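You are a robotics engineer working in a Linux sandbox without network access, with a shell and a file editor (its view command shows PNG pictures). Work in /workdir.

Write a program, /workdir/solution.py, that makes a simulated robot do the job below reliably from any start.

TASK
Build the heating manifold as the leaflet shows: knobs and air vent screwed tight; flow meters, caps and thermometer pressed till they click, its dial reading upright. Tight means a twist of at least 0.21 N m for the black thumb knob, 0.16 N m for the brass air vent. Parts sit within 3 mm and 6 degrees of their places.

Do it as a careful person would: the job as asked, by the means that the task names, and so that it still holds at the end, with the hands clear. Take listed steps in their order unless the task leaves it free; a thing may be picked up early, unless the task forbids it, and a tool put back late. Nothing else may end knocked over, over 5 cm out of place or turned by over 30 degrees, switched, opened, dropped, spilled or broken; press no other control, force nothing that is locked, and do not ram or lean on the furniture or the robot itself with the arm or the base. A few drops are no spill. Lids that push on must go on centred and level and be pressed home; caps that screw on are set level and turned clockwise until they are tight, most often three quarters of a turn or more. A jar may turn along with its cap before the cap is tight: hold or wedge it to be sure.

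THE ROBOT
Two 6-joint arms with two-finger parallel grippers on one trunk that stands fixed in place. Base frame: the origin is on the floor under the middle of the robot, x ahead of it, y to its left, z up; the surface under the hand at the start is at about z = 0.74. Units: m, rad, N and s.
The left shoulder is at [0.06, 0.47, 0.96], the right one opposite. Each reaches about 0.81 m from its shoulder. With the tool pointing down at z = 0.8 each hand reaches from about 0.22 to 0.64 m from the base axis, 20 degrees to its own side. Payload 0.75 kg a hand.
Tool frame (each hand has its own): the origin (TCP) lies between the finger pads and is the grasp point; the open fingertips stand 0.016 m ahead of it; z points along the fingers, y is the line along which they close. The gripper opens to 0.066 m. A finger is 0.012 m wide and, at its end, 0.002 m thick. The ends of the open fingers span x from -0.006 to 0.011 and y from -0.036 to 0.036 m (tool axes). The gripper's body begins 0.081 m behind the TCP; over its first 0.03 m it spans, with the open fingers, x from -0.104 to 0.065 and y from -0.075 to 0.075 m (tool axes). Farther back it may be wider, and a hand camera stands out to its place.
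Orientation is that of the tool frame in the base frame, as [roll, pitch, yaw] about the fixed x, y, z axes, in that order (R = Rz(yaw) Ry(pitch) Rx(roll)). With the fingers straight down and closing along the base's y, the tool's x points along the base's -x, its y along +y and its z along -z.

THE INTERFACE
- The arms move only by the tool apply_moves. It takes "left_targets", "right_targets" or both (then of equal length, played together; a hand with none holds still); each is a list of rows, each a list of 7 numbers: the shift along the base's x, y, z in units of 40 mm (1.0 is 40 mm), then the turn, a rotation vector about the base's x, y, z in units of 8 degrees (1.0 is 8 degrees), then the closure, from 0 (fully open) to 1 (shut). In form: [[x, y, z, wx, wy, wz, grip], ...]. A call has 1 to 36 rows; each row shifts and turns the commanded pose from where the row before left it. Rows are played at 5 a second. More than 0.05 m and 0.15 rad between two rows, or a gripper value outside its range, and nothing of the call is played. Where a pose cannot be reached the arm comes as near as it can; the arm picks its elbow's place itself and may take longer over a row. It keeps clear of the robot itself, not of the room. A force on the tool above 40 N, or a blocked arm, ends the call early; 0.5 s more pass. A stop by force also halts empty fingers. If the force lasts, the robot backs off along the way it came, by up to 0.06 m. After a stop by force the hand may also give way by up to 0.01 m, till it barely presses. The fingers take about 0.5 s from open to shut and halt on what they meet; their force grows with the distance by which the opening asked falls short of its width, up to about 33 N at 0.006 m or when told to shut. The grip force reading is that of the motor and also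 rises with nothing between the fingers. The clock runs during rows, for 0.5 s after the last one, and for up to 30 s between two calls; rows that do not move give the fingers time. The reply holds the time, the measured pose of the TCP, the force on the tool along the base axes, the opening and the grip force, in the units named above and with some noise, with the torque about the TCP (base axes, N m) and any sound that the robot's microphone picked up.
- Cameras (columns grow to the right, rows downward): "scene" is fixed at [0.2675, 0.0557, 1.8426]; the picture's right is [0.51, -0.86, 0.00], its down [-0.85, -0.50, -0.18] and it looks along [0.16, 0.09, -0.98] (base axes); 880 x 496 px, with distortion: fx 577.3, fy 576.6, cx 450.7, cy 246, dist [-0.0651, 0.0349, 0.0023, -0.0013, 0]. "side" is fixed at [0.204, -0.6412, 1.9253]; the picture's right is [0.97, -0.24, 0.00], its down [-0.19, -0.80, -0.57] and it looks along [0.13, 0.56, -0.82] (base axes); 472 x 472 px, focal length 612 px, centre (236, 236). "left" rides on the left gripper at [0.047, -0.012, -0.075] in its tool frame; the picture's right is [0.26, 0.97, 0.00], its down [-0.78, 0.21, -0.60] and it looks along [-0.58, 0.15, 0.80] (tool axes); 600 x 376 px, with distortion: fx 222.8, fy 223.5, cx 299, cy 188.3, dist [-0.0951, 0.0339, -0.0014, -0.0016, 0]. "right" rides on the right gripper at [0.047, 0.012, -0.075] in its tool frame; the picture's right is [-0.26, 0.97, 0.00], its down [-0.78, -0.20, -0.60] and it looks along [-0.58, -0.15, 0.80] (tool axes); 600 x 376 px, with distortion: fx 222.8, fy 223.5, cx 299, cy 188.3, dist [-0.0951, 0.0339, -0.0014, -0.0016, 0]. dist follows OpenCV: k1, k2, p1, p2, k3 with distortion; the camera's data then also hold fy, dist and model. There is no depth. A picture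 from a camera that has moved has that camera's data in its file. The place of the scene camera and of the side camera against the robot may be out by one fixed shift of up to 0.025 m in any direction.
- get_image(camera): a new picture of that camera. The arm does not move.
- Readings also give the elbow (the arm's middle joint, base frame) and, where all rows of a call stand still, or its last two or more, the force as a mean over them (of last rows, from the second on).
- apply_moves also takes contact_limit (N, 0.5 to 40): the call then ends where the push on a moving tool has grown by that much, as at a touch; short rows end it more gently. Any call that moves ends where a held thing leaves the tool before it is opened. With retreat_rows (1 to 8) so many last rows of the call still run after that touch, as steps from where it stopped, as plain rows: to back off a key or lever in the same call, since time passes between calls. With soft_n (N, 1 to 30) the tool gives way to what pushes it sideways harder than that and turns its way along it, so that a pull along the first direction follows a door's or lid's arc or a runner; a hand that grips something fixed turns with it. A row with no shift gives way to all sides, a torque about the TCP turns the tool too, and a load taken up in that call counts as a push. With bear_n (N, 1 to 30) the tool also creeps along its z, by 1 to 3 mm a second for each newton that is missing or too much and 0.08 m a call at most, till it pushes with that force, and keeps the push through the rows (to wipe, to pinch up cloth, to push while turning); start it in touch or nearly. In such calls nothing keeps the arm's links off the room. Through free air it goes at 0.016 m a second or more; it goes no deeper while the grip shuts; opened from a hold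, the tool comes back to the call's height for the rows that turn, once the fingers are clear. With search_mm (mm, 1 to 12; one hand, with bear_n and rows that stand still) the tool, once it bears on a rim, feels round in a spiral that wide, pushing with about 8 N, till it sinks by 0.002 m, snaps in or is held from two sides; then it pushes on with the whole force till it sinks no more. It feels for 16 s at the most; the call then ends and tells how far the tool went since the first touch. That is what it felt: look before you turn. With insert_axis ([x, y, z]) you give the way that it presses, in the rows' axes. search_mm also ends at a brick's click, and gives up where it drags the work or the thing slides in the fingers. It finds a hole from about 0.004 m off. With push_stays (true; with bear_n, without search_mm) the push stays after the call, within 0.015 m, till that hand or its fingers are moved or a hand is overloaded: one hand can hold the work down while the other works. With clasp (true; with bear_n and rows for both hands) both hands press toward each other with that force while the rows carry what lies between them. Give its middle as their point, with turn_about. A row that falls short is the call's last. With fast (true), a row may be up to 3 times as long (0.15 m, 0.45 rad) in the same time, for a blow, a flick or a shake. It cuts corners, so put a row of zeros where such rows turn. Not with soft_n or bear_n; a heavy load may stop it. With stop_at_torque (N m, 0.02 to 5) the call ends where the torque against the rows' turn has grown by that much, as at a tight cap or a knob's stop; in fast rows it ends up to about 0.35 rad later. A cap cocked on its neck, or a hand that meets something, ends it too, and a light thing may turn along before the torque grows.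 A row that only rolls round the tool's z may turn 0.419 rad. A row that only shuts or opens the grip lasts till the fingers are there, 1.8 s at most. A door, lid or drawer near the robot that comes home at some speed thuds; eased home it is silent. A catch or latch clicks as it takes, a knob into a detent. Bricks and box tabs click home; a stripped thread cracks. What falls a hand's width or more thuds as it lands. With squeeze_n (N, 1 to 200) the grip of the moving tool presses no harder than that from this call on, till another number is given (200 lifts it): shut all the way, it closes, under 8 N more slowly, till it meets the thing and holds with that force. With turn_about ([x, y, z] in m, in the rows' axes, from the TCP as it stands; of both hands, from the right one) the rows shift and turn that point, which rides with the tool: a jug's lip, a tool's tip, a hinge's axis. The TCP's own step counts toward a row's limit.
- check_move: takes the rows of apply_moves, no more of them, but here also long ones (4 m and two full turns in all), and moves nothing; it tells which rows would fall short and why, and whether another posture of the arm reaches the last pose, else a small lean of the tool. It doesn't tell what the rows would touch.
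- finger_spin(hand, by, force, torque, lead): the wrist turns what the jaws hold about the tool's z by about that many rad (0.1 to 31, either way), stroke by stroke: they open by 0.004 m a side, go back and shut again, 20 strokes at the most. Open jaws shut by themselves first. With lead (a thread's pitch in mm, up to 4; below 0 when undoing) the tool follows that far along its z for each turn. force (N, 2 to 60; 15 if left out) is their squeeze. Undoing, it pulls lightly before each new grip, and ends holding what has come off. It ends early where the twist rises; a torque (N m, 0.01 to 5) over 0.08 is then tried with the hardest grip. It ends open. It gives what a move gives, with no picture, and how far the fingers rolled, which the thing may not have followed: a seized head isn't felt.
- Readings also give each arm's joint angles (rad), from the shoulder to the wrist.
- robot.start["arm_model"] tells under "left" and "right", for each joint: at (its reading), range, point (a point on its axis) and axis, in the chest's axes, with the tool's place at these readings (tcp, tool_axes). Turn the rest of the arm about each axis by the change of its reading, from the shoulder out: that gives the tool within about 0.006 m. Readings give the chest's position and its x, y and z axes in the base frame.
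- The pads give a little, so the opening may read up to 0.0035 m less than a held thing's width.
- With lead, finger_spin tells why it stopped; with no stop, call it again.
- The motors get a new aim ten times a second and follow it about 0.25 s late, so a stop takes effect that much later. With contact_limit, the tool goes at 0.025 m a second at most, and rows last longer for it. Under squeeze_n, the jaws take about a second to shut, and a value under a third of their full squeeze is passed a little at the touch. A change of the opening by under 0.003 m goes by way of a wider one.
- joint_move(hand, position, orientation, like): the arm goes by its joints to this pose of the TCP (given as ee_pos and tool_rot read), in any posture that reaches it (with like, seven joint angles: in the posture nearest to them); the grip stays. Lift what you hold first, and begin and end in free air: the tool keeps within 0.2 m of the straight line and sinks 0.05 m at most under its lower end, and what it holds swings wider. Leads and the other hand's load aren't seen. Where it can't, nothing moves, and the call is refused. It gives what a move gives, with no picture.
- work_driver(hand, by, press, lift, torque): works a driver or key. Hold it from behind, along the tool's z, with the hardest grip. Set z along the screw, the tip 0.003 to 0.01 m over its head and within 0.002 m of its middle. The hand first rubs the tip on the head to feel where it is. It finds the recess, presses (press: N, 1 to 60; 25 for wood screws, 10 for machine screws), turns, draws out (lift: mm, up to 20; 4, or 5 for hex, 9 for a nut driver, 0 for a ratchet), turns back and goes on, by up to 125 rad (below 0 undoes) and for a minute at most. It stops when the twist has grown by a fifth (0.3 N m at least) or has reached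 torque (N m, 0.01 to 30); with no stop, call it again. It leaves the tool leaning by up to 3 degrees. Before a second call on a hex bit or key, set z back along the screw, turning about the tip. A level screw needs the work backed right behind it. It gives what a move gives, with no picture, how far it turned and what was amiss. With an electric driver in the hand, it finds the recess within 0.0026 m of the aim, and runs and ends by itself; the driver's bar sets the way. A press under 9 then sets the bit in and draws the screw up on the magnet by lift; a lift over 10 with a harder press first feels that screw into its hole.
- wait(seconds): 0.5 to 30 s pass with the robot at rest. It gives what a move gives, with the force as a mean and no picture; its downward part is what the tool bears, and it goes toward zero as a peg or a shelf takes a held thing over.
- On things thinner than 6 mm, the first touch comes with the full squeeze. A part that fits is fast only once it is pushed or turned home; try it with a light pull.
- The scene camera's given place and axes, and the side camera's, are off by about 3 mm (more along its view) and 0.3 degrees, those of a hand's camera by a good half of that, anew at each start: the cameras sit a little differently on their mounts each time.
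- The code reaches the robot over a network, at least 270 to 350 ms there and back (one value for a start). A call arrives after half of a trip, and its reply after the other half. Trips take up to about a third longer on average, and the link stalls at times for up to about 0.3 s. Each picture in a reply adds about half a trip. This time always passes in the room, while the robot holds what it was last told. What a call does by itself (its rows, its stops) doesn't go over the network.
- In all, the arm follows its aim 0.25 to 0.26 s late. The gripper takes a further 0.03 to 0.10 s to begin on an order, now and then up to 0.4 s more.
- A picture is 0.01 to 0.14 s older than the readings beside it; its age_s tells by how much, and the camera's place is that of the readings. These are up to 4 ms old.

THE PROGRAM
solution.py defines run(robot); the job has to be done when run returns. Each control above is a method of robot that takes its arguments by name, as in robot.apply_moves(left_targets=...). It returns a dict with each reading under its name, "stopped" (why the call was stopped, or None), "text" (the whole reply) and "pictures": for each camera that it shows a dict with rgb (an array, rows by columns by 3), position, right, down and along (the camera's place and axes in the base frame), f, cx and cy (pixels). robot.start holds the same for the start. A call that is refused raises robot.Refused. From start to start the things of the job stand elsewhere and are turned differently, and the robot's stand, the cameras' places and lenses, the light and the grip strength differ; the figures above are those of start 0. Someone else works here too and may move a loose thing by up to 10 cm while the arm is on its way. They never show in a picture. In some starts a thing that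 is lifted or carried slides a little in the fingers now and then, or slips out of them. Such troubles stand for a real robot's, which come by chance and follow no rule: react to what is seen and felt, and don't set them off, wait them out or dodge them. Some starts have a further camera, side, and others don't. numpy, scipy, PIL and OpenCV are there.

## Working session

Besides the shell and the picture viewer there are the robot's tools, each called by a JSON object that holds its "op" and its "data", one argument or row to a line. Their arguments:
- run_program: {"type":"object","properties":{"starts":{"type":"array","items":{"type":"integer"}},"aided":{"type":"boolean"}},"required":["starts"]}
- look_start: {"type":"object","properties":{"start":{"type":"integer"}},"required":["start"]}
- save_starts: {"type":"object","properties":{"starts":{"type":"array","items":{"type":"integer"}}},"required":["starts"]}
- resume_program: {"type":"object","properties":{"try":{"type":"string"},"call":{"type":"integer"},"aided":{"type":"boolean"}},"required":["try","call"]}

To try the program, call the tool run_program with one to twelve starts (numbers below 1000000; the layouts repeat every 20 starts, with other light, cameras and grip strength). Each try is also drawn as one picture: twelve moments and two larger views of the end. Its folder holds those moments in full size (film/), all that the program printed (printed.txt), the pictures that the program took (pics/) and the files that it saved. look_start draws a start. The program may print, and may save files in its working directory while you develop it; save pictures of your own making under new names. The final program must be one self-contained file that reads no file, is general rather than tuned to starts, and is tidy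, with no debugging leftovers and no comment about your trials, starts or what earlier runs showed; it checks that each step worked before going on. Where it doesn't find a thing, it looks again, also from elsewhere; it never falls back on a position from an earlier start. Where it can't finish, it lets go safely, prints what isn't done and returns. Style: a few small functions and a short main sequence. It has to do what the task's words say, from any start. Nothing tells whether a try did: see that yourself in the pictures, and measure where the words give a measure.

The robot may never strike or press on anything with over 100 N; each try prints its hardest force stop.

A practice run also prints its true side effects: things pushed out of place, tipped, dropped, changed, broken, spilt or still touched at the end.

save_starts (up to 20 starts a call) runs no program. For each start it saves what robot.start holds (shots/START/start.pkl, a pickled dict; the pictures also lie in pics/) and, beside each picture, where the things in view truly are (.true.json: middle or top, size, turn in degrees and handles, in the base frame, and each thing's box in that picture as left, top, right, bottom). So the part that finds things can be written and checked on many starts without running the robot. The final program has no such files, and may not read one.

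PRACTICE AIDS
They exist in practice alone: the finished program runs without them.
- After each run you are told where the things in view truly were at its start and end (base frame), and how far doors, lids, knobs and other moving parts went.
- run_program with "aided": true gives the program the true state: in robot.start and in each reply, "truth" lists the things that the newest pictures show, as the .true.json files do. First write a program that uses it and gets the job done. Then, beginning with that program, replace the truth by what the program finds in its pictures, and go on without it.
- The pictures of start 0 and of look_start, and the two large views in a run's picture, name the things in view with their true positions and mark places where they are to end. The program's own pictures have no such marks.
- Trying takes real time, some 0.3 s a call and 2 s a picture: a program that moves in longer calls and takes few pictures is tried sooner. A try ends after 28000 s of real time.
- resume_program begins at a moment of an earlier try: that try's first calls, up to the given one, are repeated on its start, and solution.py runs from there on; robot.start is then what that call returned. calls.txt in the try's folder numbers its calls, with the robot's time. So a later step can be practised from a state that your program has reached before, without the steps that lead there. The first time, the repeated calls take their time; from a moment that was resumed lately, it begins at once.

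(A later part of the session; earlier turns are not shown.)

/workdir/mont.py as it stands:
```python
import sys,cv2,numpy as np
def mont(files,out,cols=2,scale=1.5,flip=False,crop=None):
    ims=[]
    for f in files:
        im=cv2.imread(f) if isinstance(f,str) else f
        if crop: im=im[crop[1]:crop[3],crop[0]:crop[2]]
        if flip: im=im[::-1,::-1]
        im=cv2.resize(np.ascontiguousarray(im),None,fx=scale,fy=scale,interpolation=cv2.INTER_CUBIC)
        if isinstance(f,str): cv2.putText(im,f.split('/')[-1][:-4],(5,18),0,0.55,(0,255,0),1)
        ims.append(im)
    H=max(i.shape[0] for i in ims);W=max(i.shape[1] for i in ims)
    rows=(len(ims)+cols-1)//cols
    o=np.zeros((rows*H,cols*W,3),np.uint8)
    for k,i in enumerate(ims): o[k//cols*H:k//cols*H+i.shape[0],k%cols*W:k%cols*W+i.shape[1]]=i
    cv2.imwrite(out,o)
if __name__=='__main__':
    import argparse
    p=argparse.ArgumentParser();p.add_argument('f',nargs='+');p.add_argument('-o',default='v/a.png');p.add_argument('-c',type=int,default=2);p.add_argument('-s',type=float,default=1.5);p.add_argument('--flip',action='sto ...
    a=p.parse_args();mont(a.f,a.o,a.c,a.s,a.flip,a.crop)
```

```bash
cd /workdir && cat src/f_plan.py
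```

```text
# ---------------------------------------------------------------- planning

# The leaflet's steps: the part, what it goes on and where (mm), how far above that place it first
# meets its mate, and how far above it comes to rest before it is pressed or screwed home.
Step = collections.namedtuple("Step", "kind base seat mouth rest")
STEPS = [Step("supply bar", "plate", (SLOT, 0, SADDLE_TOP), 12, -2), Step("return bar", "plate", (-SLOT, 0, SADDLE_TOP), 12, -2),
         *(Step("bridge", "plate", (0, y, 47), 22, -1) for y in (SADDLE, -SADDLE)),
         *(Step("knob", "plate", (0, y, 62), 14, 4) for y in (SADDLE, -SADDLE)),
         Step("vent", "supply bar", (0, PORTS[4], 32), 12, 3),
         *(Step("flow meter", "supply bar", (0, y, 31), 13, 1) for y in PORTS[3::-1]),
         *(Step("insert", "return bar", (0, y, 31), 13, 3) for y in PORTS[3::-1]),
         *(Step("cap", "return bar", (0, y, 30.5), 30, 1) for y in PORTS[3::-1]),
         Step("thermometer", "return bar", (0, PORTS[4], 31), 13, 1)]
TORQUES = {"knob": 0.28, "vent": 0.22}
CLICKING = ("flow meter", "cap", "thermometer")

# The ways to hold each part: where the pads go (mm), the opening there, the fingers' tilts, how far they
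# stay back, their headings and their sideways leans. A makeshift hold only serves to shift a part.
Hold = collections.namedtuple("Hold", "point width tilts back headings leans makeshift", defaults=(0, (0,), (0,), False))
ANY, UPRIGHT = range(0, 360, 10), (-10, 0, 10, 18, 25, 31, 36, 41, 45, 49)
STEEP, ACROSS = (-56, -50, -44, 44, 50, 56, 62), (-115, -90, -65, 65, 90, 115)


def across(*stations):
    """Makeshift holds from above on a part that lies on its side."""
    return [Hold((0, 0, height), width, ACROSS, back, makeshift=True) for height, width, back in stations]


HOLDS = {
    **dict.fromkeys(BARS, [Hold((0, 0, 40), 21, UPRIGHT[:6], headings=range(0, 360, 30))]),
    "bridge": [Hold((0, 0, 13.5), 20, UPRIGHT[:8]), Hold((0, 0, 19.5), 20, UPRIGHT[:8:2], makeshift=True),
               *(Hold((x, 0, 13.5), 20, UPRIGHT[1:8:2], makeshift=True) for x in (-38, -22, 22, 38)),
               Hold((0, 0, 15), 20, (0, 18), leans=(-20, -10, 10, 20), makeshift=True)],
    "knob": [Hold((0, 0, 15), 29, UPRIGHT), Hold((0, 0, 20), 29, UPRIGHT, makeshift=True), *across((12, 29, 3))],
    "vent": [Hold((0, 0, 48), 29, UPRIGHT), Hold((0, 0, 44), 29, STEEP, 4.5), *across((33, 29, 3), (33, 28, 11), (14, 18, 3))],
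    "flow meter": [Hold((0, 0, 29), 19, UPRIGHT), Hold((0, 0, 46), 15, UPRIGHT), Hold((0, 0, 46), 15, STEEP, 4.5),
                   *across((22, 19, 4), (42, 15, 5))],
    "insert": [Hold((0, 0, 25), 18, UPRIGHT), Hold((0, 0, 18), 18, STEEP, 4.5), *across((17, 18, 4.5))],
    "cap": [Hold((0, 0, 28), 28, UPRIGHT), Hold((0, 0, 33), 28, UPRIGHT[7:]), Hold((0, 0, 25), 28, STEEP, 4.5), *across((18, 28, 3))],
    "thermometer": [Hold((0, 0, 29), 35, UPRIGHT + STEEP[:3], headings=range(0, 360, 15))],
}
PAD, GAP = np.array([3.5, 0, 8]) * MM, 10
JOINT_LIMITS = np.array([(-1.5, -1.6, 0.42, -2.2, 0.22, -2.85), (1.7, 1.17, 2.9, 2.2, 2.05, 2.85)])
MARGINS, CROWDING = (0, 1, 2, 5), np.array([np.inf, 4, 1.2, 0.3, 0])

Move = collections.namedtuple("Move", "cost thing router arm grip width direct")


def grasp(point, heading, tilt, back=0, lean=0):
    """The tool's pose with the pads at a point (mm), or so far back from it, tilted towards the heading."""
    tool = np.eye(4)
    tool[:3, :3] = about(2, heading * DEG) @ about(0, lean * DEG) @ about(1, np.pi - tilt * DEG)
    tool[:3, 3] = np.array(point) * MM - tool[:3, :3] @ (PAD + (0, 0, back * MM))
    return tool


def turns(angles):
    return np.array([pose(turn=(0, 0, angle * DEG)) for angle in angles])


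def symmetries(kind):
    return turns((0, 180) if kind == "bridge" else ANY if kind in ROUND and kind != "thermometer" else (0,))


@functools.lru_cache(None)
def grips(kind):
    """Tool poses in the part's frame, a row for each way and a column for each symmetry; each row's opening and makeshift."""
    rows = [(symmetries(kind) @ grasp(hold.point, heading, tilt, hold.back, lean), hold.width, hold.makeshift)
            for hold in HOLDS[kind] for heading, tilt, lean in itertools.product(hold.headings, hold.tilts, hold.leans)]
    return tuple(np.array(column) for column in zip(*rows))


@functools.lru_cache(None)
def hand_points(width, opening):
    """Points on the hand as it shuts from the opening to the width; its body is taken a little large."""
    def sheet(half_width, *profile):
        line = np.vstack([np.linspace(a, b, int(np.hypot(*np.subtract(a, b)) / 12) + 2) for a, b in zip(profile, profile[1:])])
        return [(x, y, z) for x, z in line for y in np.linspace(-half_width, half_width, half_width // 7 + 2)]

    body = (sheet(31, (69, -113), (69, -64), (30, -64)) + sheet(79, (36, -125), (36, -77), (-36, -77), (-36, -125))
            + sheet(36, (-36, -77), (-110, -77), (-110, -164)) + sheet(40, (44, -125), (44, -235)))
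    fingers = Model(finger_model(opening, True).solids, 9)
    tips = finger_model(width).corners
    return np.float32(np.vstack([np.array(body) * MM, fingers.points, np.unique(fingers.corners, axis=0), tips[tips[:, 2] > -5 * MM]]))


class Ground:
    """How high things stand over each cell, widened by each of the margins."""

    def __init__(self, heights):
        self.heights = heights
        discs = [cv2.getStructuringElement(cv2.MORPH_ELLIPSE, (2 * cells + 1,) * 2) for cells in MARGINS]
        self.widened = np.dstack([cv2.dilate(heights, disc) for disc in discs]) + np.float32(BENCH)

    def crowding(self, poses, points):
        """For each pose, the cost of how near the points that ride with it come to things; a light touch costs more."""
        points = apply_each(np.float32(poses), np.float32(points))
        column, row = np.moveaxis(np.clip(on_grid(points) + 0.5, 0, np.array(GRID.shape[1::-1]) - 1).astype(int), -1, 0)
        clearance = (points[..., 2:] - self.widened[row, column]).min(1)
        return np.minimum(CROWDING[(clearance > 2 * MM).sum(1)], 3 + CROWDING[(clearance > -1.5 * MM).sum(1)])


def strain(arm, tools):
    """How awkward each pose is for the arm: infinite where it cannot take it."""
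    joints = arm.joints_for(tools)
    _, _, elbow, twist, pitch, roll = np.moveaxis(joints, -1, 0)
    cost = np.interp(elbow, (0.42, 0.6, 1.1), (3, 1.5, 0)) + np.interp(pitch, (0.22, 0.45), (1.5, 0)) + 0.5 * twist ** 2
    cost += 0.06 * roll ** 2 + 3 * (1 + tools[..., 2, 2]) + 20 * tools[..., 2, 1] ** 2
    possible = ((joints > JOINT_LIMITS[0]) & (joints < JOINT_LIMITS[1])).all(-1)
    return np.where(possible & (tools[..., 2, 2] < -0.45) & (np.abs(tools[..., 2, 1]) < 0.37), cost, np.inf)


def effort(arm, tools, width, ground, gap=GAP):
    """The cost of bringing the hand straight down to each pose and shutting it there."""
    above = tools.copy()
    above[:, 2, 3] += 0.05
    cost = (strain(arm, tools) + strain(arm, above)) / 2
    possible = np.isfinite(cost)
    cost[possible] += ground.crowding(tools[possible], hand_points(width, width + gap))
    return cost


class Router:
    """Finds how to move a part to its goal: at once, or by way of a free spot on the bench."""

    def __init__(self, bench, thing, goal, ignoring=()):
        self.bench, self.thing, self.goal = bench, thing, goal
        self.ground = bench.ground([thing, *ignoring], Thing(thing.kind, goal))

    def efforts(self, place):
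        """The cost of each grip at this place: by arm, way and symmetry."""
        tools, widths, makeshift = grips(self.thing.kind)
        costs = np.zeros((len(self.bench.arms),) + tools.shape[:2])
        costs[:, makeshift] = np.inf if place is self.goal else 1
        for (index, arm), width in itertools.product(enumerate(self.bench.arms), set(widths)):
            some = place @ tools[widths == width]
            costs[index, widths == width] += effort(arm, some.reshape(-1, 4, 4), width, self.ground).reshape(some.shape[:2])
        return costs

    def hindrance(self, direct):
        """The cost of the best grip where the part rests and, if it is to go there, of the best one at its goal."""
        return self.efforts(self.thing.place).min() + (self.efforts(self.goal).min() if direct else 0)

    def spots(self):
        """Poses on roomy parts of the bench, each with the cost of what would be left to do from there."""
        model, last = self.thing.model, self.efforts(self.goal).min(2)
        poses = [resting(model, 0, yaw * DEG) for yaw in range(0, 360, 30 if len(symmetries(self.thing.kind)) < 3 else 360)]
        if not self.thing.upright:
            poses += [resting(model, lean, yaw * DEG) for lean, _ in RESTS[self.thing.kind] if lean > 60 for yaw in range(0, 360, 30)]
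        home = apply(self.bench.plate.place, (-0.16, 0, 0))[:2]
        room = cv2.distanceTransform(np.uint8((self.ground.heights == 0) & ~self.bench.foreign), cv2.DIST_L2, 5) * CELL
        merit = 60 * np.minimum(room, 0.06) - 3 * np.linalg.norm(GRID - home, axis=-1)
        merit[(GRID[..., 0] < home[0] - 0.04) | (room < 0.03) | (np.linalg.norm(GRID - self.thing.middle[:2], axis=-1) < 0.04)] = -9
        for _ in range(8):
            cell = np.unravel_index(merit.argmax(), merit.shape)
            places = pose((*GRID[cell], BENCH)) @ np.array(poses)
            feet = apply_each(places, model.points[::3])[..., :2]
            column, row = np.moveaxis(np.clip(on_grid(feet), 0, np.array(room.shape[::-1]) - 1).astype(int), -1, 0)
            for place in places[room[row, column].min(1) > 8 * MM]:
                yield place, 5.5 - merit[cell] + min((self.efforts(place).min(2) + last).min(), 14)
            merit[np.linalg.norm(GRID - GRID[cell], axis=-1) < 0.07] = -9

    def best(self, arrival, direct):
        """The cheapest destination, given a function that tells the costs of the ways to arrive at one."""
        routes = [(arrival(self.goal), self.goal)] if direct else []
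        if not routes or routes[0][0].min() > 6.5:
            routes += [(arrival(place) + rest, place) for place, rest in self.spots()]
        costs, place = min(routes, key=lambda route: route[0].min(), default=(np.array([np.inf]), None))
        return costs.min(), np.unravel_index(costs.argmin(), costs.shape), place

    def move(self, direct=True):
        """The next move of the part from where it rests."""
        first = self.efforts(self.thing.place)
        if np.isinf(first.min()):
            return Move(np.inf, self.thing, self, None, None, None, direct)
        cost, way, _ = self.best(lambda place: first.min(2) + self.efforts(place).min(2), direct)
        tools, widths, makeshift = grips(self.thing.kind)
        arm, row = way if np.isfinite(cost) else (0, 0)
        return Move(cost, self.thing, self, self.bench.arms[arm], tools[row, first[arm, row].argmin()], widths[row],
                    direct and not makeshift[row])

    def drop_off(self, arm, direct):
        """Where to take the part as it sits in the hand, and how turned."""
        choices, grip = symmetries(self.thing.kind), inverse(arm.held)
        cost, way, place = self.best(lambda place: effort(arm, place @ choices @ grip, arm.move.width, self.ground), direct)
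        if np.isinf(cost):
            raise Trouble(f"nowhere to put the {self.thing.kind}")
        return place, choices[way]


def shut_in(bench, index):
    """The loose parts that no hand could take any more once this step is done."""
    step, later = STEPS[index], [step.kind for step in STEPS[index + 1:]]
    for thing in bench.loose:
        if thing.kind in later and np.linalg.norm(thing.middle - bench.goal(step)[:3, 3]) < 0.25:
            router = Router(bench, thing, bench.goal(step), bench.loose)
            now = router.efforts(thing.place).min()
            router.ground = Ground(np.maximum(router.ground.heights, Thing(step.kind, router.goal).heights))
            if router.efforts(thing.place).min() > max(now + 1, 4.5):
                yield thing


def next_move(bench, index):
    """What to move next for this step: its own part, or one that is in the way or would be shut in."""
    step = STEPS[index]
    goal = raised(bench.goal(step), max(step.rest, 0) * MM)

    def aside(thing):
        its_step = next(later for later in STEPS[index:] if later.kind == thing.kind)
        return Router(bench, thing, bench.goal(its_step)).move(direct=False)

    def hindering(move):
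        hindrance, ends = move.router.hindrance(move.direct), [move.thing.middle] + [goal[:3, 3]] * move.direct
        near = sorted((thing for thing in bench.loose if thing is not move.thing and hindrance > 5),
                      key=lambda thing: np.linalg.norm(thing.middle - ends, axis=1).min())[:5]
        helpful = [thing for thing in near if Router(bench, move.thing, goal, [thing]).hindrance(move.direct) < hindrance - 2.5]
        return helpful or near[:2 * np.isinf(hindrance)]

    endangered = list(shut_in(bench, index))
    own = [thing for thing in bench.loose if thing.kind == step.kind]
    if not own:
        raise Trouble(f"no {step.kind} in sight")
    moves = [min((Router(bench, thing, goal).move() for thing in [thing for thing in own if thing in endangered] or own),
                 key=lambda move: move.cost)]
    ways = [Thing(step.kind, raised(place, height * MM)) for place in (moves[0].thing.place, goal) for height in range(0, 60, 12)]
    obstacles = [thing for thing in bench.loose if thing in endangered or any(thing.clashes(way) for way in ways)]
    for _ in range(3):
        obstacles = [thing for thing in obstacles + hindering(moves[-1]) if all(thing is not move.thing for move in moves)]
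        if not obstacles:
            break
        moves, obstacles = moves + [min(map(aside, obstacles), key=lambda move: move.cost)], []
    moves = [move for move in moves if np.isfinite(move.cost)]
    if not moves:
        raise Trouble(f"no way to take the {step.kind}")
    return moves[-1]


def best_stroke(bench, thing):
    """The arm, the fingers' tilt and heading, and the angle that turn this screw the farthest at one stroke."""
    (point, width, tilts, *_), options = HOLDS[thing.kind][0], []
    ground, headings = bench.ground([thing]), np.arange(-200, 201, 10)
    for arm, tilt in itertools.product(bench.arms, tilts[1:]):
        tools = np.array([grasp(thing.place[:3, 3] / MM + point, heading, tilt) for heading in headings])
        costs = effort(arm, tools, width, ground, 14)
        for first, last in itertools.combinations(range(len(headings)), 2):
            if 3 <= last - first <= 18:
                options.append((costs[first:last + 1].max() + 30 / (last - first), arm, tilt, headings[last], 10 * (last - first)))
    cost, *stroke = min(options, key=lambda option: option[0])
    if np.isinf(cost):
        raise Trouble(f"no room to turn the {thing.kind}")
    return stroke
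```

```bash
cd /workdir && cat src/g_skills.py
```

```text
# ---------------------------------------------------------------- the bench and the way over it

# Where each hand looks from to see the whole bench: x, y (mm), heading, tilt. The first two show the plate.
TOURS = {
    "right": [(380, -50, 50, 15), (440, -90, 85, 15), (570, -150, 0, 20), (450, -350, 90, 20), (410, -250, 120, -10),
              (250, -250, 90, -10), (210, -100, 0, -10)],
    "left": [(380, 220, -40, 15), (470, 230, -90, 20), (530, 100, -30, 20), (530, 350, 30, -10), (490, 400, 60, -10),
             (530, 400, 30, 5), (290, 350, -30, -10), (250, 350, 0, 5), (210, 250, 0, 5)],
}
TOUR_HEIGHT, PLATFORM_EDGE, PLATFORM_HEIGHT = 910, 0.18, 0.094
OPEN_AIR = Ground(np.full(GRID.shape[:2], 0.125, np.float32))


def within_reach(arm, tool):
    while arm.joints_for(tool)[2] < 0.5:
        tool = nudged(tool, np.r_[0.005 * unit(arm.shoulder - apply(tool, (0, 0, -WRIST_TO_TOOL))), 0, 0, 0])
    return tool


def travel(arm, goal, ground, load=()):
    """Rises, swings over at the lowest height that clears everything, and comes down on the goal."""
    start, routes = arm.tool, []
    points = np.vstack([hand_points(20, round(arm.opening)), hand_points(20, round(arm.gap)), *load])
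    for rise in np.arange(0.025, 0.2, 0.02):
        up, over = (within_reach(arm, raised(tool, max(goal[2, 3] + rise - tool[2, 3], 0))) for tool in (start, goal))
        middle = swing(arm.joints_for(up), arm.joints_for(over))
        sagged = pose((0, 0, -0.02)) @ arm.tool_at(middle)
        routes.append((min(ground.crowding(sagged, points).max(), 9), up, middle, over))
    _, up, middle, over = min(routes[::-1 if routes[-1][0] == 9 else 1], key=lambda route: route[0])
    arm.follow(np.r_[arm.joints_for(straight(start, up)), middle[:1], middle, middle[-1:], arm.joints_for(straight(over, goal))])


def park(arm):
    """Takes the arm out of the other's way and out of the scene camera's sight."""
    goal = grasp((10, -arm.side * 230, 1000), arm.side * 101, 0)
    if np.linalg.norm(arm.tool[:3, 3] - goal[:3, 3]) > 0.08:
        travel(arm, goal, OPEN_AIR)


class Bench:
    """What stands where, in the frame of the scene camera."""

    def __init__(self, robot):
        self.robot, self.arms = robot, [Arm(robot, name) for name in TOURS]
        self.plate, self.fixed, self.loose, self.camera_lift = None, [], [], 0.0

    def thing(self, kind):
        return next((thing for thing in self.fixed if thing.kind == kind), None)

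    def goal(self, step):
        base = self.thing(step.base)
        place = base.place if base else self.goal(next(other for other in STEPS if other.kind == step.base))
        return place @ pose(np.array(step.seat) * MM)

    def ground(self, without=(), covered_by=None):
        """The heights of all things but these; what a part will cover once it is in place does not count."""
        heights = np.max([self.scenery] + [thing.heights for thing in self.fixed + self.loose if thing not in without], axis=0)
        if covered_by:
            heights = np.where(covered_by.heights > 0, np.minimum(heights, covered_by.place[2, 3] - BENCH), heights)
        return Ground(np.float32(heights))

    def assembly(self, base):
        """One model of the base and all that is mounted on it."""
        parts = [thing for thing in self.fixed if thing is base or thing.base is base]
        return Model([(colour, *(apply(inverse(base.place) @ thing.place, ring * MM) / MM for ring in rings))
                      for thing in parts for colour, *rings in thing.model.solids], 3)

    def in_view(self, view, base=None, *but):
        """The view, aware of the mounted things that may hide something."""
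        view.occluders += [(thing.model, thing.place) for thing in self.fixed
                           if thing.base and thing.base is not base and thing not in (base, *but)]
        return view

    def overview(self):
        """A picture from above with both arms out of the way. The first one also places the plate."""
        for arm in self.arms:
            park(arm)
        picture = self.robot.get_image(camera="scene")["pictures"]["scene"]
        if not self.plate:
            view, model = View(picture, camera_of(picture)), MODELS["plate"]
            guesses = itertools.islice(proposals([view], "plate", *RESTS["plate"][0], False), 6)
            fit = max((Fit(view, model, guess.place @ turn, spread(5, 12, 0.3, 2)) for guess in guesses for turn in turns((0, 180))),
                      key=lambda fit: fit.score - 0.1 * (fit.place[0, 0] < 0), default=None)
            if not fit or fit.score < 0.35:
                raise Trouble("no base plate in sight")
            self.camera_lift = BENCH - fit.place[2, 3]
            self.plate = Thing("plate", pose((*fit.place[:2, 3], BENCH), (0, 0, yaw_of(fit.place))))
            self.fixed.append(self.plate)
            self.foreign, self.scenery = surroundings(View(picture, raised(view.camera, self.camera_lift)), self.plate)
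        return View(picture, raised(camera_of(picture), self.camera_lift))

    def tour(self, arm):
        """Pictures of the whole bench from one hand; those that show the plate calibrate the arm."""
        shots, model, place = [], self.assembly(self.plate), self.plate.place
        arm.gap = FULL_OPENING
        for x, y, heading, tilt in TOURS[arm.name]:
            travel(arm, grasp((x, y, TOUR_HEIGHT), heading, tilt), OPEN_AIR)
            picture = arm.look().picture
            arm.find_fingers(picture)
            shots.append((picture, arm.joints))
            fit = Fit(self.in_view(arm.view(*shots[-1]), self.plate), model, place, arm.vagueness(arm.joints, place[:3, 3]))
            if fit.score > 0.4 and fit.share > 0.25:
                arm.learn(arm.joints, place, fit)
        park(arm)
        return [arm.view(*shot) for shot in shots]

    def survey(self, index):
        """Finds the parts of this step and of the later ones."""
        views = [self.overview()] + [view for arm in self.arms for view in self.tour(arm)]
        platform = GRID[:, 0, 0] < PLATFORM_EDGE + np.mean([arm.errors[12] for arm in self.arms])
        self.scenery[platform], self.foreign[platform] = PLATFORM_HEIGHT, True
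        wanted = [step.kind for step in STEPS[index:]] + ["rack"] * (not self.thing("rack"))
        found = find([self.in_view(view) for view in views], wanted, self.fixed, self.foreign, self.loose)
        self.fixed += [thing for thing in found if thing.kind == "rack"]
        self.loose = [thing for thing in found if thing.kind != "rack"]


# ---------------------------------------------------------------- looking closely

def sight(bench, arm, thing, place, across):
    """Where the hand's camera sees a loose part that should be near this place."""
    view = bench.in_view(arm.look())
    doubt = Thing(thing.kind, place).doubt(across / 2) + spread(across, across / 2, 0.3, 0.3 * (thing.kind not in ROUND))
    shifts = (0, 0.042, -0.042) if thing.kind in BARS else (0,)
    fits = [Fit(view, thing.model, place @ pose((0, shift, 0)), doubt) for shift in shifts]
    if fits[0].score < max(0.3, *(fit.score - 0.02 for fit in fits)):
        raise Trouble(f"the {thing.kind} is not where it was")
    return fits[0].place


def check_hold(arm):
    """Learns from a picture how the part sits in the hand; returns the view."""
    view, thing, tool = arm.look(), arm.move.thing, arm.tool
    carry = lever(tool[:3, :3] @ (arm.held[:3, 3] - PAD)) @ np.kron(np.eye(2), tool[:3, :3])
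    doubt = carry @ np.diag(np.square([2 * MM, 0.7 * MM, 2 * MM, 2 * DEG, 4 * DEG, 2 * DEG])) @ carry.T
    near, far = (Fit(view, thing.model, tool @ arm.held, doubt * scale) for scale in (1, 9))
    fit = far if far.score > near.score + 0.08 else near
    if fit.score < 0.25:
        raise Trouble(f"the {thing.kind} does not sit well in the hand")
    arm.held = inverse(tool) @ fit.place @ (dial_turn(view, fit.place) if thing.kind == "thermometer" else np.eye(4))
    view.occluders.append((thing.model, fit.place))
    return view


def site_in(view, bench, arm, step):
    """Where this view shows the place of the step's part, or None if it does not show it well."""
    base = bench.thing(step.base)
    doubt = arm.vagueness(arm.joints, base.place[:3, 3]) + spread(1.2, 1.8, 0.3, 0.2)
    fit = Fit(bench.in_view(view, base), bench.assembly(base), base.place, doubt)
    miss = difference(fit.place, base.place)
    if fit.score > 0.3 and miss @ np.linalg.solve(doubt, miss) < 25:
        return fit.place @ pose(np.array(step.seat) * MM)


def check_seat(bench, arm, thing, step):
    """Makes sure that the part sits in its place, and counts it as mounted."""
    view, goal = arm.look(), bench.goal(step)
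    view.occluders.append((thing.model, goal))
    seen = site_in(view, bench, arm, step)
    seen = goal if seen is None else seen
    across, lean, yaw = (0.7, 2, 0) if thing.kind in ROUND else (2, 1, 1.5)
    fit = Fit(bench.in_view(arm.view(view.picture, arm.joints)), thing.model, raised(seen, 2 * MM), spread(across, 4, lean, yaw))
    miss = difference(fit.place, seen)
    if fit.score < 0.3 or miss[2] > 3.5 * MM or np.hypot(*miss[:2]) > 4 * MM or np.linalg.norm(miss[3:]) > 7 * DEG:
        raise Trouble(f"the {thing.kind} does not sit in its place")
    thing.place, thing.base = nudged(goal, miss * ON_THE_LEVEL * (thing.kind not in ROUND)), bench.thing(step.base)
    bench.loose.remove(thing)
    bench.fixed.append(thing)


# ---------------------------------------------------------------- handling

GIVE = np.array([4, 4.5, 4, 4, 4, 4]) * 1e-3


def roomy_gap(ground, tool, width):
    """How wide the fingers may open at this pose."""
    wide = min(width + 24, FULL_OPENING)
    return wide if ground.crowding(tool[None], hand_points(width, wide))[0] < 1 else width + GAP


def approach(bench, arm, thing, grip, gap):
    """Brings the open fingers round the part; returns the part's pose as this hand sees it."""
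    for other in bench.arms:
        if other is not arm:
            park(other)
    arm.gap = gap
    travel(arm, raised(thing.place @ grip, 0.055), bench.ground())
    place = sight(bench, arm, thing, thing.place, 4)
    for height in (0.038, 0.012):
        arm.creep(raised(place @ grip, height), PAD)
    place = sight(bench, arm, thing, place, 1.5)
    arm.settle(place @ grip, PAD, across=0.9)
    return place


def shut(arm, kind, width):
    arm.set_fingers(0, squeeze_n=12 if kind == "bridge" else 200)
    if abs(arm.opening - width) > 4.5:
        raise Trouble(f"the fingers missed the {kind}")


def pick(bench, move):
    """Lifts the part."""
    arm, thing = move.arm, move.thing
    place = approach(bench, arm, thing, move.grip, roomy_gap(bench.ground([thing]), thing.place @ move.grip, move.width))
    shut(arm, thing.kind, move.width)
    arm.move, arm.held, arm.payload = move, inverse(arm.tool) @ place, 6.0 * (thing.kind in BARS)
    arm.slide(within_reach(arm, raised(arm.tool, 0.05)), 0.012, still=2)
    if abs(arm.opening - move.width) > 4.5:
        raise Trouble(f"the {thing.kind} slipped")
    check_hold(arm)


def let_go(arm, gap):
    """Opens the fingers and draws them up and away."""
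    arm.set_fingers(gap, squeeze_n=200)
    arm.move, arm.payload = None, 0.0
    arm.slide(within_reach(arm, raised(arm.tool, 0.045)), 0.012)


def carry(bench, arm, place):
    thing = arm.move.thing
    travel(arm, place @ inverse(arm.held), bench.ground([thing]), [apply(arm.held, thing.model.points[::5])])


def lower(arm, place, height):
    """Lowers the part to so many millimetres above the place; tells how high above it the part then is."""
    arm.creep(raised(place, height * MM) @ inverse(arm.held), arm.held[:3, 3], 0.005, still=2)
    return difference(arm.tool @ arm.held, place)[2] / MM


def set_down(bench, arm, place):
    """Stands the part on the bench."""
    thing, width = arm.move.thing, arm.move.width
    carry(bench, arm, raised(place, 0.035))
    with contextlib.suppress(Trouble):
        check_hold(arm)
    arm.settle(raised(place, 0.012) @ inverse(arm.held), arm.held[:3, 3], across=2)
    for height in range(4, -16, -3):
        lag = lower(arm, place, height) - height
        if lag > 2.4:
            arm.slide(raised(arm.tool, lag * MM))
            break
    thing.place = nudged(place, difference(arm.tool @ arm.held, place) * ON_THE_LEVEL)
    let_go(arm, roomy_gap(bench.ground([thing]), arm.tool, width))
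    thing.place = nudged(thing.place, difference(sight(bench, arm, thing, thing.place, 2.5), thing.place) * ON_THE_LEVEL)


def offer(bench, arm, step, turn):
    """Brings the part just over its mate, by pictures that show both; returns its place as this hand sees it."""
    place = bench.goal(step) @ turn
    for height in (22, 13):
        lower(arm, place, step.mouth + height)
        seen = site_in(check_hold(arm), bench, arm, step)
        place = place if seen is None else seen @ turn
    return place


def insert(bench, arm, step, turn):
    """Lowers the part onto its mate; where it does not go in, looks again and tries a little to the side."""
    carry(bench, arm, raised(bench.goal(step) @ turn, (step.mouth + 40) * MM))
    for shift in [(0, 0), (0, 0), (0, 2), (0, -2), (2, 0), (-2, 0)]:
        place = nudged(offer(bench, arm, step, turn), np.r_[shift, 0, 0, 0, 0] * MM)
        arm.settle(raised(place, (step.mouth + 7) * MM) @ inverse(arm.held), arm.held[:3, 3])
        lower(arm, place, step.mouth + 2)
        if lower(arm, place, step.mouth - 7) < step.mouth - 2.5:
            lower(arm, place, step.rest)
            return
        arm.slide(within_reach(arm, raised(arm.tool, 0.05)), 0.012)
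    raise Trouble(f"the {step.kind} does not go in")


def press(arm):
    """Presses down harder and harder till it clicks. Each joint is led by what it gives, so the hand keeps its line."""
    rest, axes, points = arm.chain(arm.joints)
    lead, start, last = -GIVE * np.cross(axes, rest[:3, 3] - points)[:, 2], arm.joints, rest
    for force in (8, 14, 20, 26):
        if not arm.clicked:
            aim = arm.chain(start + lead * force)[0]
            arm.play_rows([difference(aim, last) / 3] * 3 + [np.zeros(6)] * 2)
            last = aim
    arm.play_rows([difference(rest, last) / 3] * 3)


def swivel(arm, angle, rise=0.0, **options):
    """Turns the hand about the upright through its pads; tells whether the torque stopped it."""
    pads, shares = pose(apply(arm.tool, PAD)), eased(int(abs(angle) / 8) + 1)
    tools = [pads @ pose((0, 0, rise * share), (0, 0, angle * share * DEG)) @ inverse(pads) @ arm.tool for share in shares]
    return arm.follow(arm.joints_for(tools), **options)


def screw(bench, thing):
    """Turns the part clockwise, stroke by stroke, till two strokes running meet the torque; returns the arm."""
    (point, width, *_), stops = HOLDS[thing.kind][0], 0
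    arm, tilt, heading, stroke = best_stroke(bench, thing)
    thing.place, grip = pose(thing.place[:3, 3]), grasp(point, heading, tilt)
    place = approach(bench, arm, thing, grip, width + 14)
    for _ in range(3600 // stroke + 3):
        shut(arm, thing.kind, width)
        stopped = swivel(arm, -stroke, still=2, stop_at_torque=TORQUES[thing.kind])
        turn = (30 - yaw_of(arm.tool @ inverse(grip)) / DEG) % 360 - 30
        stops = stops + 1 if stopped and (not stops or turn < 25) else 0
        if stops == 2:
            swivel(arm, -10, still=2)
            let_go(arm, width + 14)
            return arm
        arm.set_fingers(width + 14)
        swivel(arm, turn, (place @ grip)[2, 3] + 3 * MM - arm.tool[2, 3])
        fit = Fit(bench.in_view(arm.look()), thing.model, place, spread(1.5, 1, 0.3, 0))
        if fit.score < 0.3:
            raise Trouble(f"the {thing.kind} is off its thread")
        place = pose(fit.place[:3, 3])
        arm.settle(place @ grip, PAD, across=1.5, upward=3.5, tries=3)
    raise Trouble(f"the {thing.kind} does not get tight")
```

```bash
cd /workdir && cat src/h_main.py devwrap.py lg.py
```

```text
# ---------------------------------------------------------------- the job

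MOVES_PER_TRY, TRIES_PER_STEP = 8, 8


def mount(bench, arm, step, turn):
    """Puts the held part in its place and, if it is one that clicks, presses it home."""
    thing, width, arm.clicked = arm.move.thing, arm.move.width, False
    insert(bench, arm, step, turn)
    arm.move, thing.place = None, raised(bench.goal(step), max(step.rest, 0) * MM) @ turn
    if thing.kind in CLICKING:
        press(arm)
    let_go(arm, roomy_gap(bench.ground([thing], thing), arm.tool, width))
    if thing.kind in CLICKING and not arm.clicked:
        raise Trouble(f"the {thing.kind} did not click")


def bring(bench, index):
    """Moves parts till the step's own is in its place; returns that part and the arm that brought it."""
    for _ in range(MOVES_PER_TRY):
        move = next_move(bench, index)
        pick(bench, move)
        place, turn = move.router.drop_off(move.arm, move.direct)
        if place is move.router.goal:
            mount(bench, move.arm, STEPS[index], turn)
            return move.thing, move.arm
        set_down(bench, move.arm, place @ turn)
    raise Trouble("the parts keep getting in the way")


def do_step(bench, index):
    step = STEPS[index]
    if step.kind in TORQUES:
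        begun = [thing for thing in bench.loose if thing.kind == step.kind and thing.upright
                 and np.linalg.norm(difference(thing.place, bench.goal(step))[:3] * (2, 2, 1)) < 9 * MM]
        thing = begun[0] if begun else bring(bench, index)[0]
        arm = screw(bench, thing)
    else:
        thing, arm = bring(bench, index)
    check_seat(bench, arm, thing, step)


def free_hands(bench):
    """Stands on the bench what a hand still holds, and takes both hands clear."""
    for arm in bench.arms:
        with contextlib.suppress(Trouble, bench.robot.Refused):
            if arm.move and abs(arm.opening - arm.move.width) < 4.5:
                place, turn = arm.move.router.drop_off(arm, direct=False)
                set_down(bench, arm, place @ turn)
        with contextlib.suppress(Trouble, bench.robot.Refused):
            if not arm.gap:
                let_go(arm, min(arm.opening + GAP, FULL_OPENING))
            park(arm)


def see_through(bench, index):
    """Does a step and tells whether it worked. After trouble it looks over the whole bench again and tries anew."""
    for attempt in range(TRIES_PER_STEP):
        try:
            if attempt or not index:
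                bench.survey(index)
            do_step(bench, index)
            return True
        except (Trouble, bench.robot.Refused) as trouble:
            print(f"Step {index + 1}, {STEPS[index].kind}: {trouble}")
            free_hands(bench)
    return False


def run(robot):
    bench = Bench(robot)
    for index in range(len(STEPS)):
        if not see_through(bench, index):
            print("Not done:", ", ".join(step.kind for step in STEPS[index:]))
            return
    free_hands(bench)
    print("The manifold is built.")


# ======================= development wrapper (not part of the final program)
import pickle,time,traceback,ctypes,resource,os
cv2.setNumThreads(1)
    for _f in ('openblas_set_num_threads','openblas_set_num_threads64_','scipy_openblas_set_num_threads64_','scipy_openblas_set_num_threads'):
        if hasattr(ctypes.CDLL(_l),_f): getattr(ctypes.CDLL(_l),_f)(1)
_txt=open('log.txt','w');EVENTS=[];_depth=[0];QUIET=[0]
class Spy:
    def __init__(s,robot):
        s._r=robot;s.start=robot.start;s.Refused=robot.Refused;s.n=0;s.clock=0;s.calls=[];s.truths=[]
        for c,p in s.start['pictures'].items(): p['no']=(0,c)
    def __getattr__(s,name):
        f=getattr(s._r,name)
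        def call(**kw):
            try: r=f(**kw)
            except s.Refused as e: say('REFUSED',name,e);raise
            s.n+=1;s.clock=r.get('clock',s.clock)
            for c,p in r.get('pictures',{}).items(): p['no']=(s.n,c)
            s.calls.append((s.n,name,kw,{k:v for k,v in r.items() if k not in('pictures',)}))
            if name!='get_image':
                extra=[l for l in r['text'].split('\n') if not l.startswith(('left_','right_','clock','chest','left joints','right joints')) and 'so far' not in l]
                if extra or r['stopped']: say('  !!',name,r['stopped'],'|',' | '.join(extra))
            return r
        return call
SPY=[None]
def say(*a):
    s=SPY[0];_txt.write('%4d %5.0f '%((s.n,s.clock) if s else (0,0))+'  '*_depth[0]+' '.join(map(str,a))+'\n');_txt.flush()
def mm(T):
    z=T[:3,2];return '(%.1f %.1f %.1f|%.1f %.1f y%.1f)'%(*(T[:3,3]*1000),np.degrees(np.arcsin(z[0])),np.degrees(np.arcsin(z[1])),yaw_of(T)/DEG)
def st(d): return '[%.1f %.1f %.1f|%.1f %.1f %.1f]'%(*(d[:3]*1000),*(d[3:]/DEG))
def show(x):
    if isinstance(x,np.ndarray) and x.shape==(4,4): return mm(x)
    if isinstance(x,Thing): return x.kind+mm(x.place)
    if isinstance(x,Arm): return x.name[0].upper()
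    if isinstance(x,Move): return 'Move(%.1f %s %s tilt%.0f w%s %s)'%(x.cost,show(x.thing),show(x.arm),np.degrees(np.arccos(np.clip(-(x.thing.place@x.grip)[2,2],-1,1))) if x.grip is not None else 0,x.width,'own' if x.direct else 'aside')
    if isinstance(x,Step): return '%s@%s'%(x.kind,x.seat)
    if isinstance(x,float): return '%.4g'%x
    if isinstance(x,(int,str,bool,np.bool_,np.integer)) or x is None: return str(x)
    if isinstance(x,tuple) and len(x)<6: return ','.join(show(y) for y in x)
    return ''
def state(arm):
    r=SPY[0].calls[-1][3] if SPY[0].calls else {}
    for c in SPY[0].calls[::-1]:
        if arm.name+'_ft_force' in c[3]: r=c[3];break
    return 'w%.1f F%s'%(arm.opening,np.round(r.get(arm.name+'_mean force',r.get(arm.name+'_ft_force',0)),0).astype(int))
def traced(f,name,head=True,after=None):
    def g(*a,**k):
        line=name+' '+' '.join(filter(None,map(show,a)))
        if head: say(line)
        _depth[0]+=1;t=time.process_time()
        try: r=f(*a,**k)
        except Trouble as e:
            _depth[0]-=1
            if not hasattr(e,'said'): e.said=1;say('TROUBLE in',name,':',e)
            raise
        except BaseException: _depth[0]-=1;raise
        _depth[0]-=1;t=time.process_time()-t
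        tail=(show(r) if r is not None else '')+(' '+after(*a) if after else '')+(' cpu%.0f'%t if t>3 else '')
        if not head: say(line,'->',tail)
        elif tail: say('  ->',tail)
        return r
    return g
_Fit=Fit
class Fit(_Fit):
    def __init__(s,view,model,guess,prior):
        super().__init__(view,model,guess,prior)
        if QUIET[0]: return
        kind=next((k for k,m in MODELS.items() if m is model),None)
        if kind is None and len(model.solids)==10: return
        if kind is None: ASSEMBLIES.setdefault(len(model.solids),model.solids)
        EVENTS.append(dict(n=SPY[0].n,no=view.picture.get('no'),camera=view.camera,kind=kind or len(model.solids),guess=guess,prior=prior,place=s.place,score=s.score,share=s.share,
                           occ=[(next((k for k,m in MODELS.items() if m is mo),None) or ('f',round(2000*np.abs(mo.corners[:,1]).min())),pl) for mo,pl in view.occluders]))
        say('fit#%d'%(len(EVENTS)-1),kind or 'assembly','%.2f/%.2f'%(s.score,s.share),st(difference(s.place,guess)))
ASSEMBLIES={};SURVEYS=[]
_find=find
def find(views,wanted,known,foreign,hints=()):
    QUIET[0]=1;t=time.process_time();before=[(h.kind,h.place.copy()) for h in hints]
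    try: found=_find(views,wanted,known,foreign,hints)
    finally: QUIET[0]=0
    SURVEYS.append(dict(n=SPY[0].n,views=[(v.picture['no'],v.camera,[(next((k for k,m in MODELS.items() if m is mo),'f'),pl) for mo,pl in v.occluders]) for v in views],wanted=wanted,
                        known=[(k.kind,k.place,k.base and k.base.kind) for k in known],foreign=foreign,hints=before,found=[(f.kind,f.place,f.score) for f in found],scenery=BENCHES[0].scenery,errors=[a.errors for a in BENCHES[0].arms]))
    say('found %d of %d, cpu %.0f'%(len(found),len(wanted),time.process_time()-t))
    for f in found:
        if not any(k==f.kind and np.linalg.norm(p[:3,3]-f.place[:3,3])<0.005 for k,p in before): say('   ',show(f),'%.2f'%f.score)
    return found
BENCHES=[]
_binit=Bench.__init__
def _init(s,robot): BENCHES.append(s);_binit(s,robot)
Bench.__init__=_init
for _n in 'do_step pick set_down mount insert offer screw check_seat free_hands approach'.split(): globals()[_n]=traced(globals()[_n],_n)
next_move=traced(next_move,'next_move',False);best_stroke=(lambda f:lambda *a:(lambda r:(say('stroke',show(tuple(r))),r)[1])(f(*a)))(best_stroke)
travel=traced(travel,'travel',False,lambda arm,goal,*a:st(difference(goal,arm.tool)))
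lower=traced(lower,'lower',False,lambda arm,place,h:st(difference(arm.tool@arm.held,place))+state(arm))
shut=traced(shut,'shut',False,lambda arm,*a:state(arm));let_go=traced(let_go,'let_go',False);press=traced(press,'press',False,lambda arm:state(arm)+' clicked %s'%arm.clicked)
swivel=traced(swivel,'swivel',False,lambda arm,*a:mm(arm.tool)+state(arm))
Arm.settle=traced(Arm.settle,'settle',False,lambda arm,goal,point,*a:st(arm.miss(goal,point)))
Bench.survey=traced(Bench.survey,'survey');Router.drop_off=traced(Router.drop_off,'drop_off',False)
_run=run
def run(robot):
    SPY[0]=robot=Spy(robot);t=time.time()
    try: MAIN(robot)
    except Exception: traceback.print_exc(file=_txt);print(traceback.format_exc()[-600:])
    finally:
        _txt.flush();print('calls',robot.n,'clock %.0f'%robot.clock,'real %.0f cpu %.0f rss %.0f'%(time.time()-t,time.process_time(),resource.getrusage(0).ru_maxrss/1024))
        pickle.dump(dict(events=EVENTS,assemblies=ASSEMBLIES,surveys=SURVEYS,calls=robot.calls,start={k:v for k,v in robot.start.items() if k!='pictures'}),open('log.pkl','wb'))
MAIN=_run
TRIES_PER_STEP=4
# python3 lg.py RUN fit-numbers...  -> v/a.png
import os;os.environ['OPENBLAS_NUM_THREADS']='1'
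exec(open('/workdir/replay.py').read())
from mont import mont
import sys
class Log:
    def __init__(s,folder):
        s.folder=glob.glob('/workdir/runs/'+folder.replace('_','*start'))[0] if not folder.startswith('runs') else folder;s.__dict__.update(pickle.load(open(s.folder+'/log.pkl','rb')))
        s.files=dict(zip([c[0] for c in s.calls if c[1]=='get_image'],pic_files(s.folder)))
    def pic(s,no): return read_pic(s.files[no[0]] if no[0] else f'{s.folder}/pics/000_{no[1]}.png')
    def model(s,k): return MODELS[k] if isinstance(k,str) else Model(s.assemblies[k],3)
    def view(s,e):
        occ=[]
        for k,p in e['occ']:
            if isinstance(k,str): occ.append((MODELS[k],p))
            else: occ.append((finger_model(k[1],True),p))
        return View(s.pic(e['no']),e['camera'],occ)
    def render(s,i,crop=True,guess=False):
        e=s.events[i];v=s.view(e);m=s.model(e['kind']);o=Outline(v,m,e['place'],900);px=np.clip(v.project(apply(e['place'],m.corners)),0,v.size)
        c=(px.min(0)+px.max(0))/2;h=max(50,.6*np.ptp(px[:,0]),.96*np.ptp(px[:,1]))
        if not crop or h>220: c,h=v.size/2,v.size[0]/2
        W,H=600,376;sc=W/2/h;M=np.array([[sc,0,W/2-sc*c[0]],[0,sc,H/2-sc*c[1]]]);im=cv2.warpAffine((255*(v.picture['rgb']/255.)**.75).astype(np.uint8),M,(W,H),flags=cv2.INTER_CUBIC)
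        for oo,col in [(o,(0,255,0))]+[(Outline(v,m,e['guess'],500),(255,0,255))]*guess:
            for p in (oo.pixels*sc+M[:,2]).round().astype(int):
                if 0<=min(p) and p[0]<W and p[1]<H: im[p[1],p[0]:p[0]+2]=col
        cv2.putText(im,'#%d n%d %s %.2f'%(i,e['n'],e['kind'],e['score']),(3,14),0,.5,(0,255,255),1);return im[...,::-1].copy()
    def truth(s,n,name):
        for c in s.calls:
            if c[0]==n: return [(t['centre'],t.get('yaw'),t.get('tilt')) for t in c[3].get('truth',[]) if name in t['name']]
if __name__=='__main__':
    ims=[]
    for a in sys.argv[1:]:
        if '_' in a: L=Log(a)
        elif a[0]=='n': ims.append(cv2.resize((255*(L.pic((int(a[1:]),))['rgb']/255.)**.75).astype(np.uint8)[...,::-1],(600,376)))
        else: ims.append(L.render(int(a.strip('fg')),'f' not in a,'g' in a))
    mont(ims,'/workdir/v/a.png',2 if len(ims)<5 else 3,1 if len(ims)<5 else .7)
```

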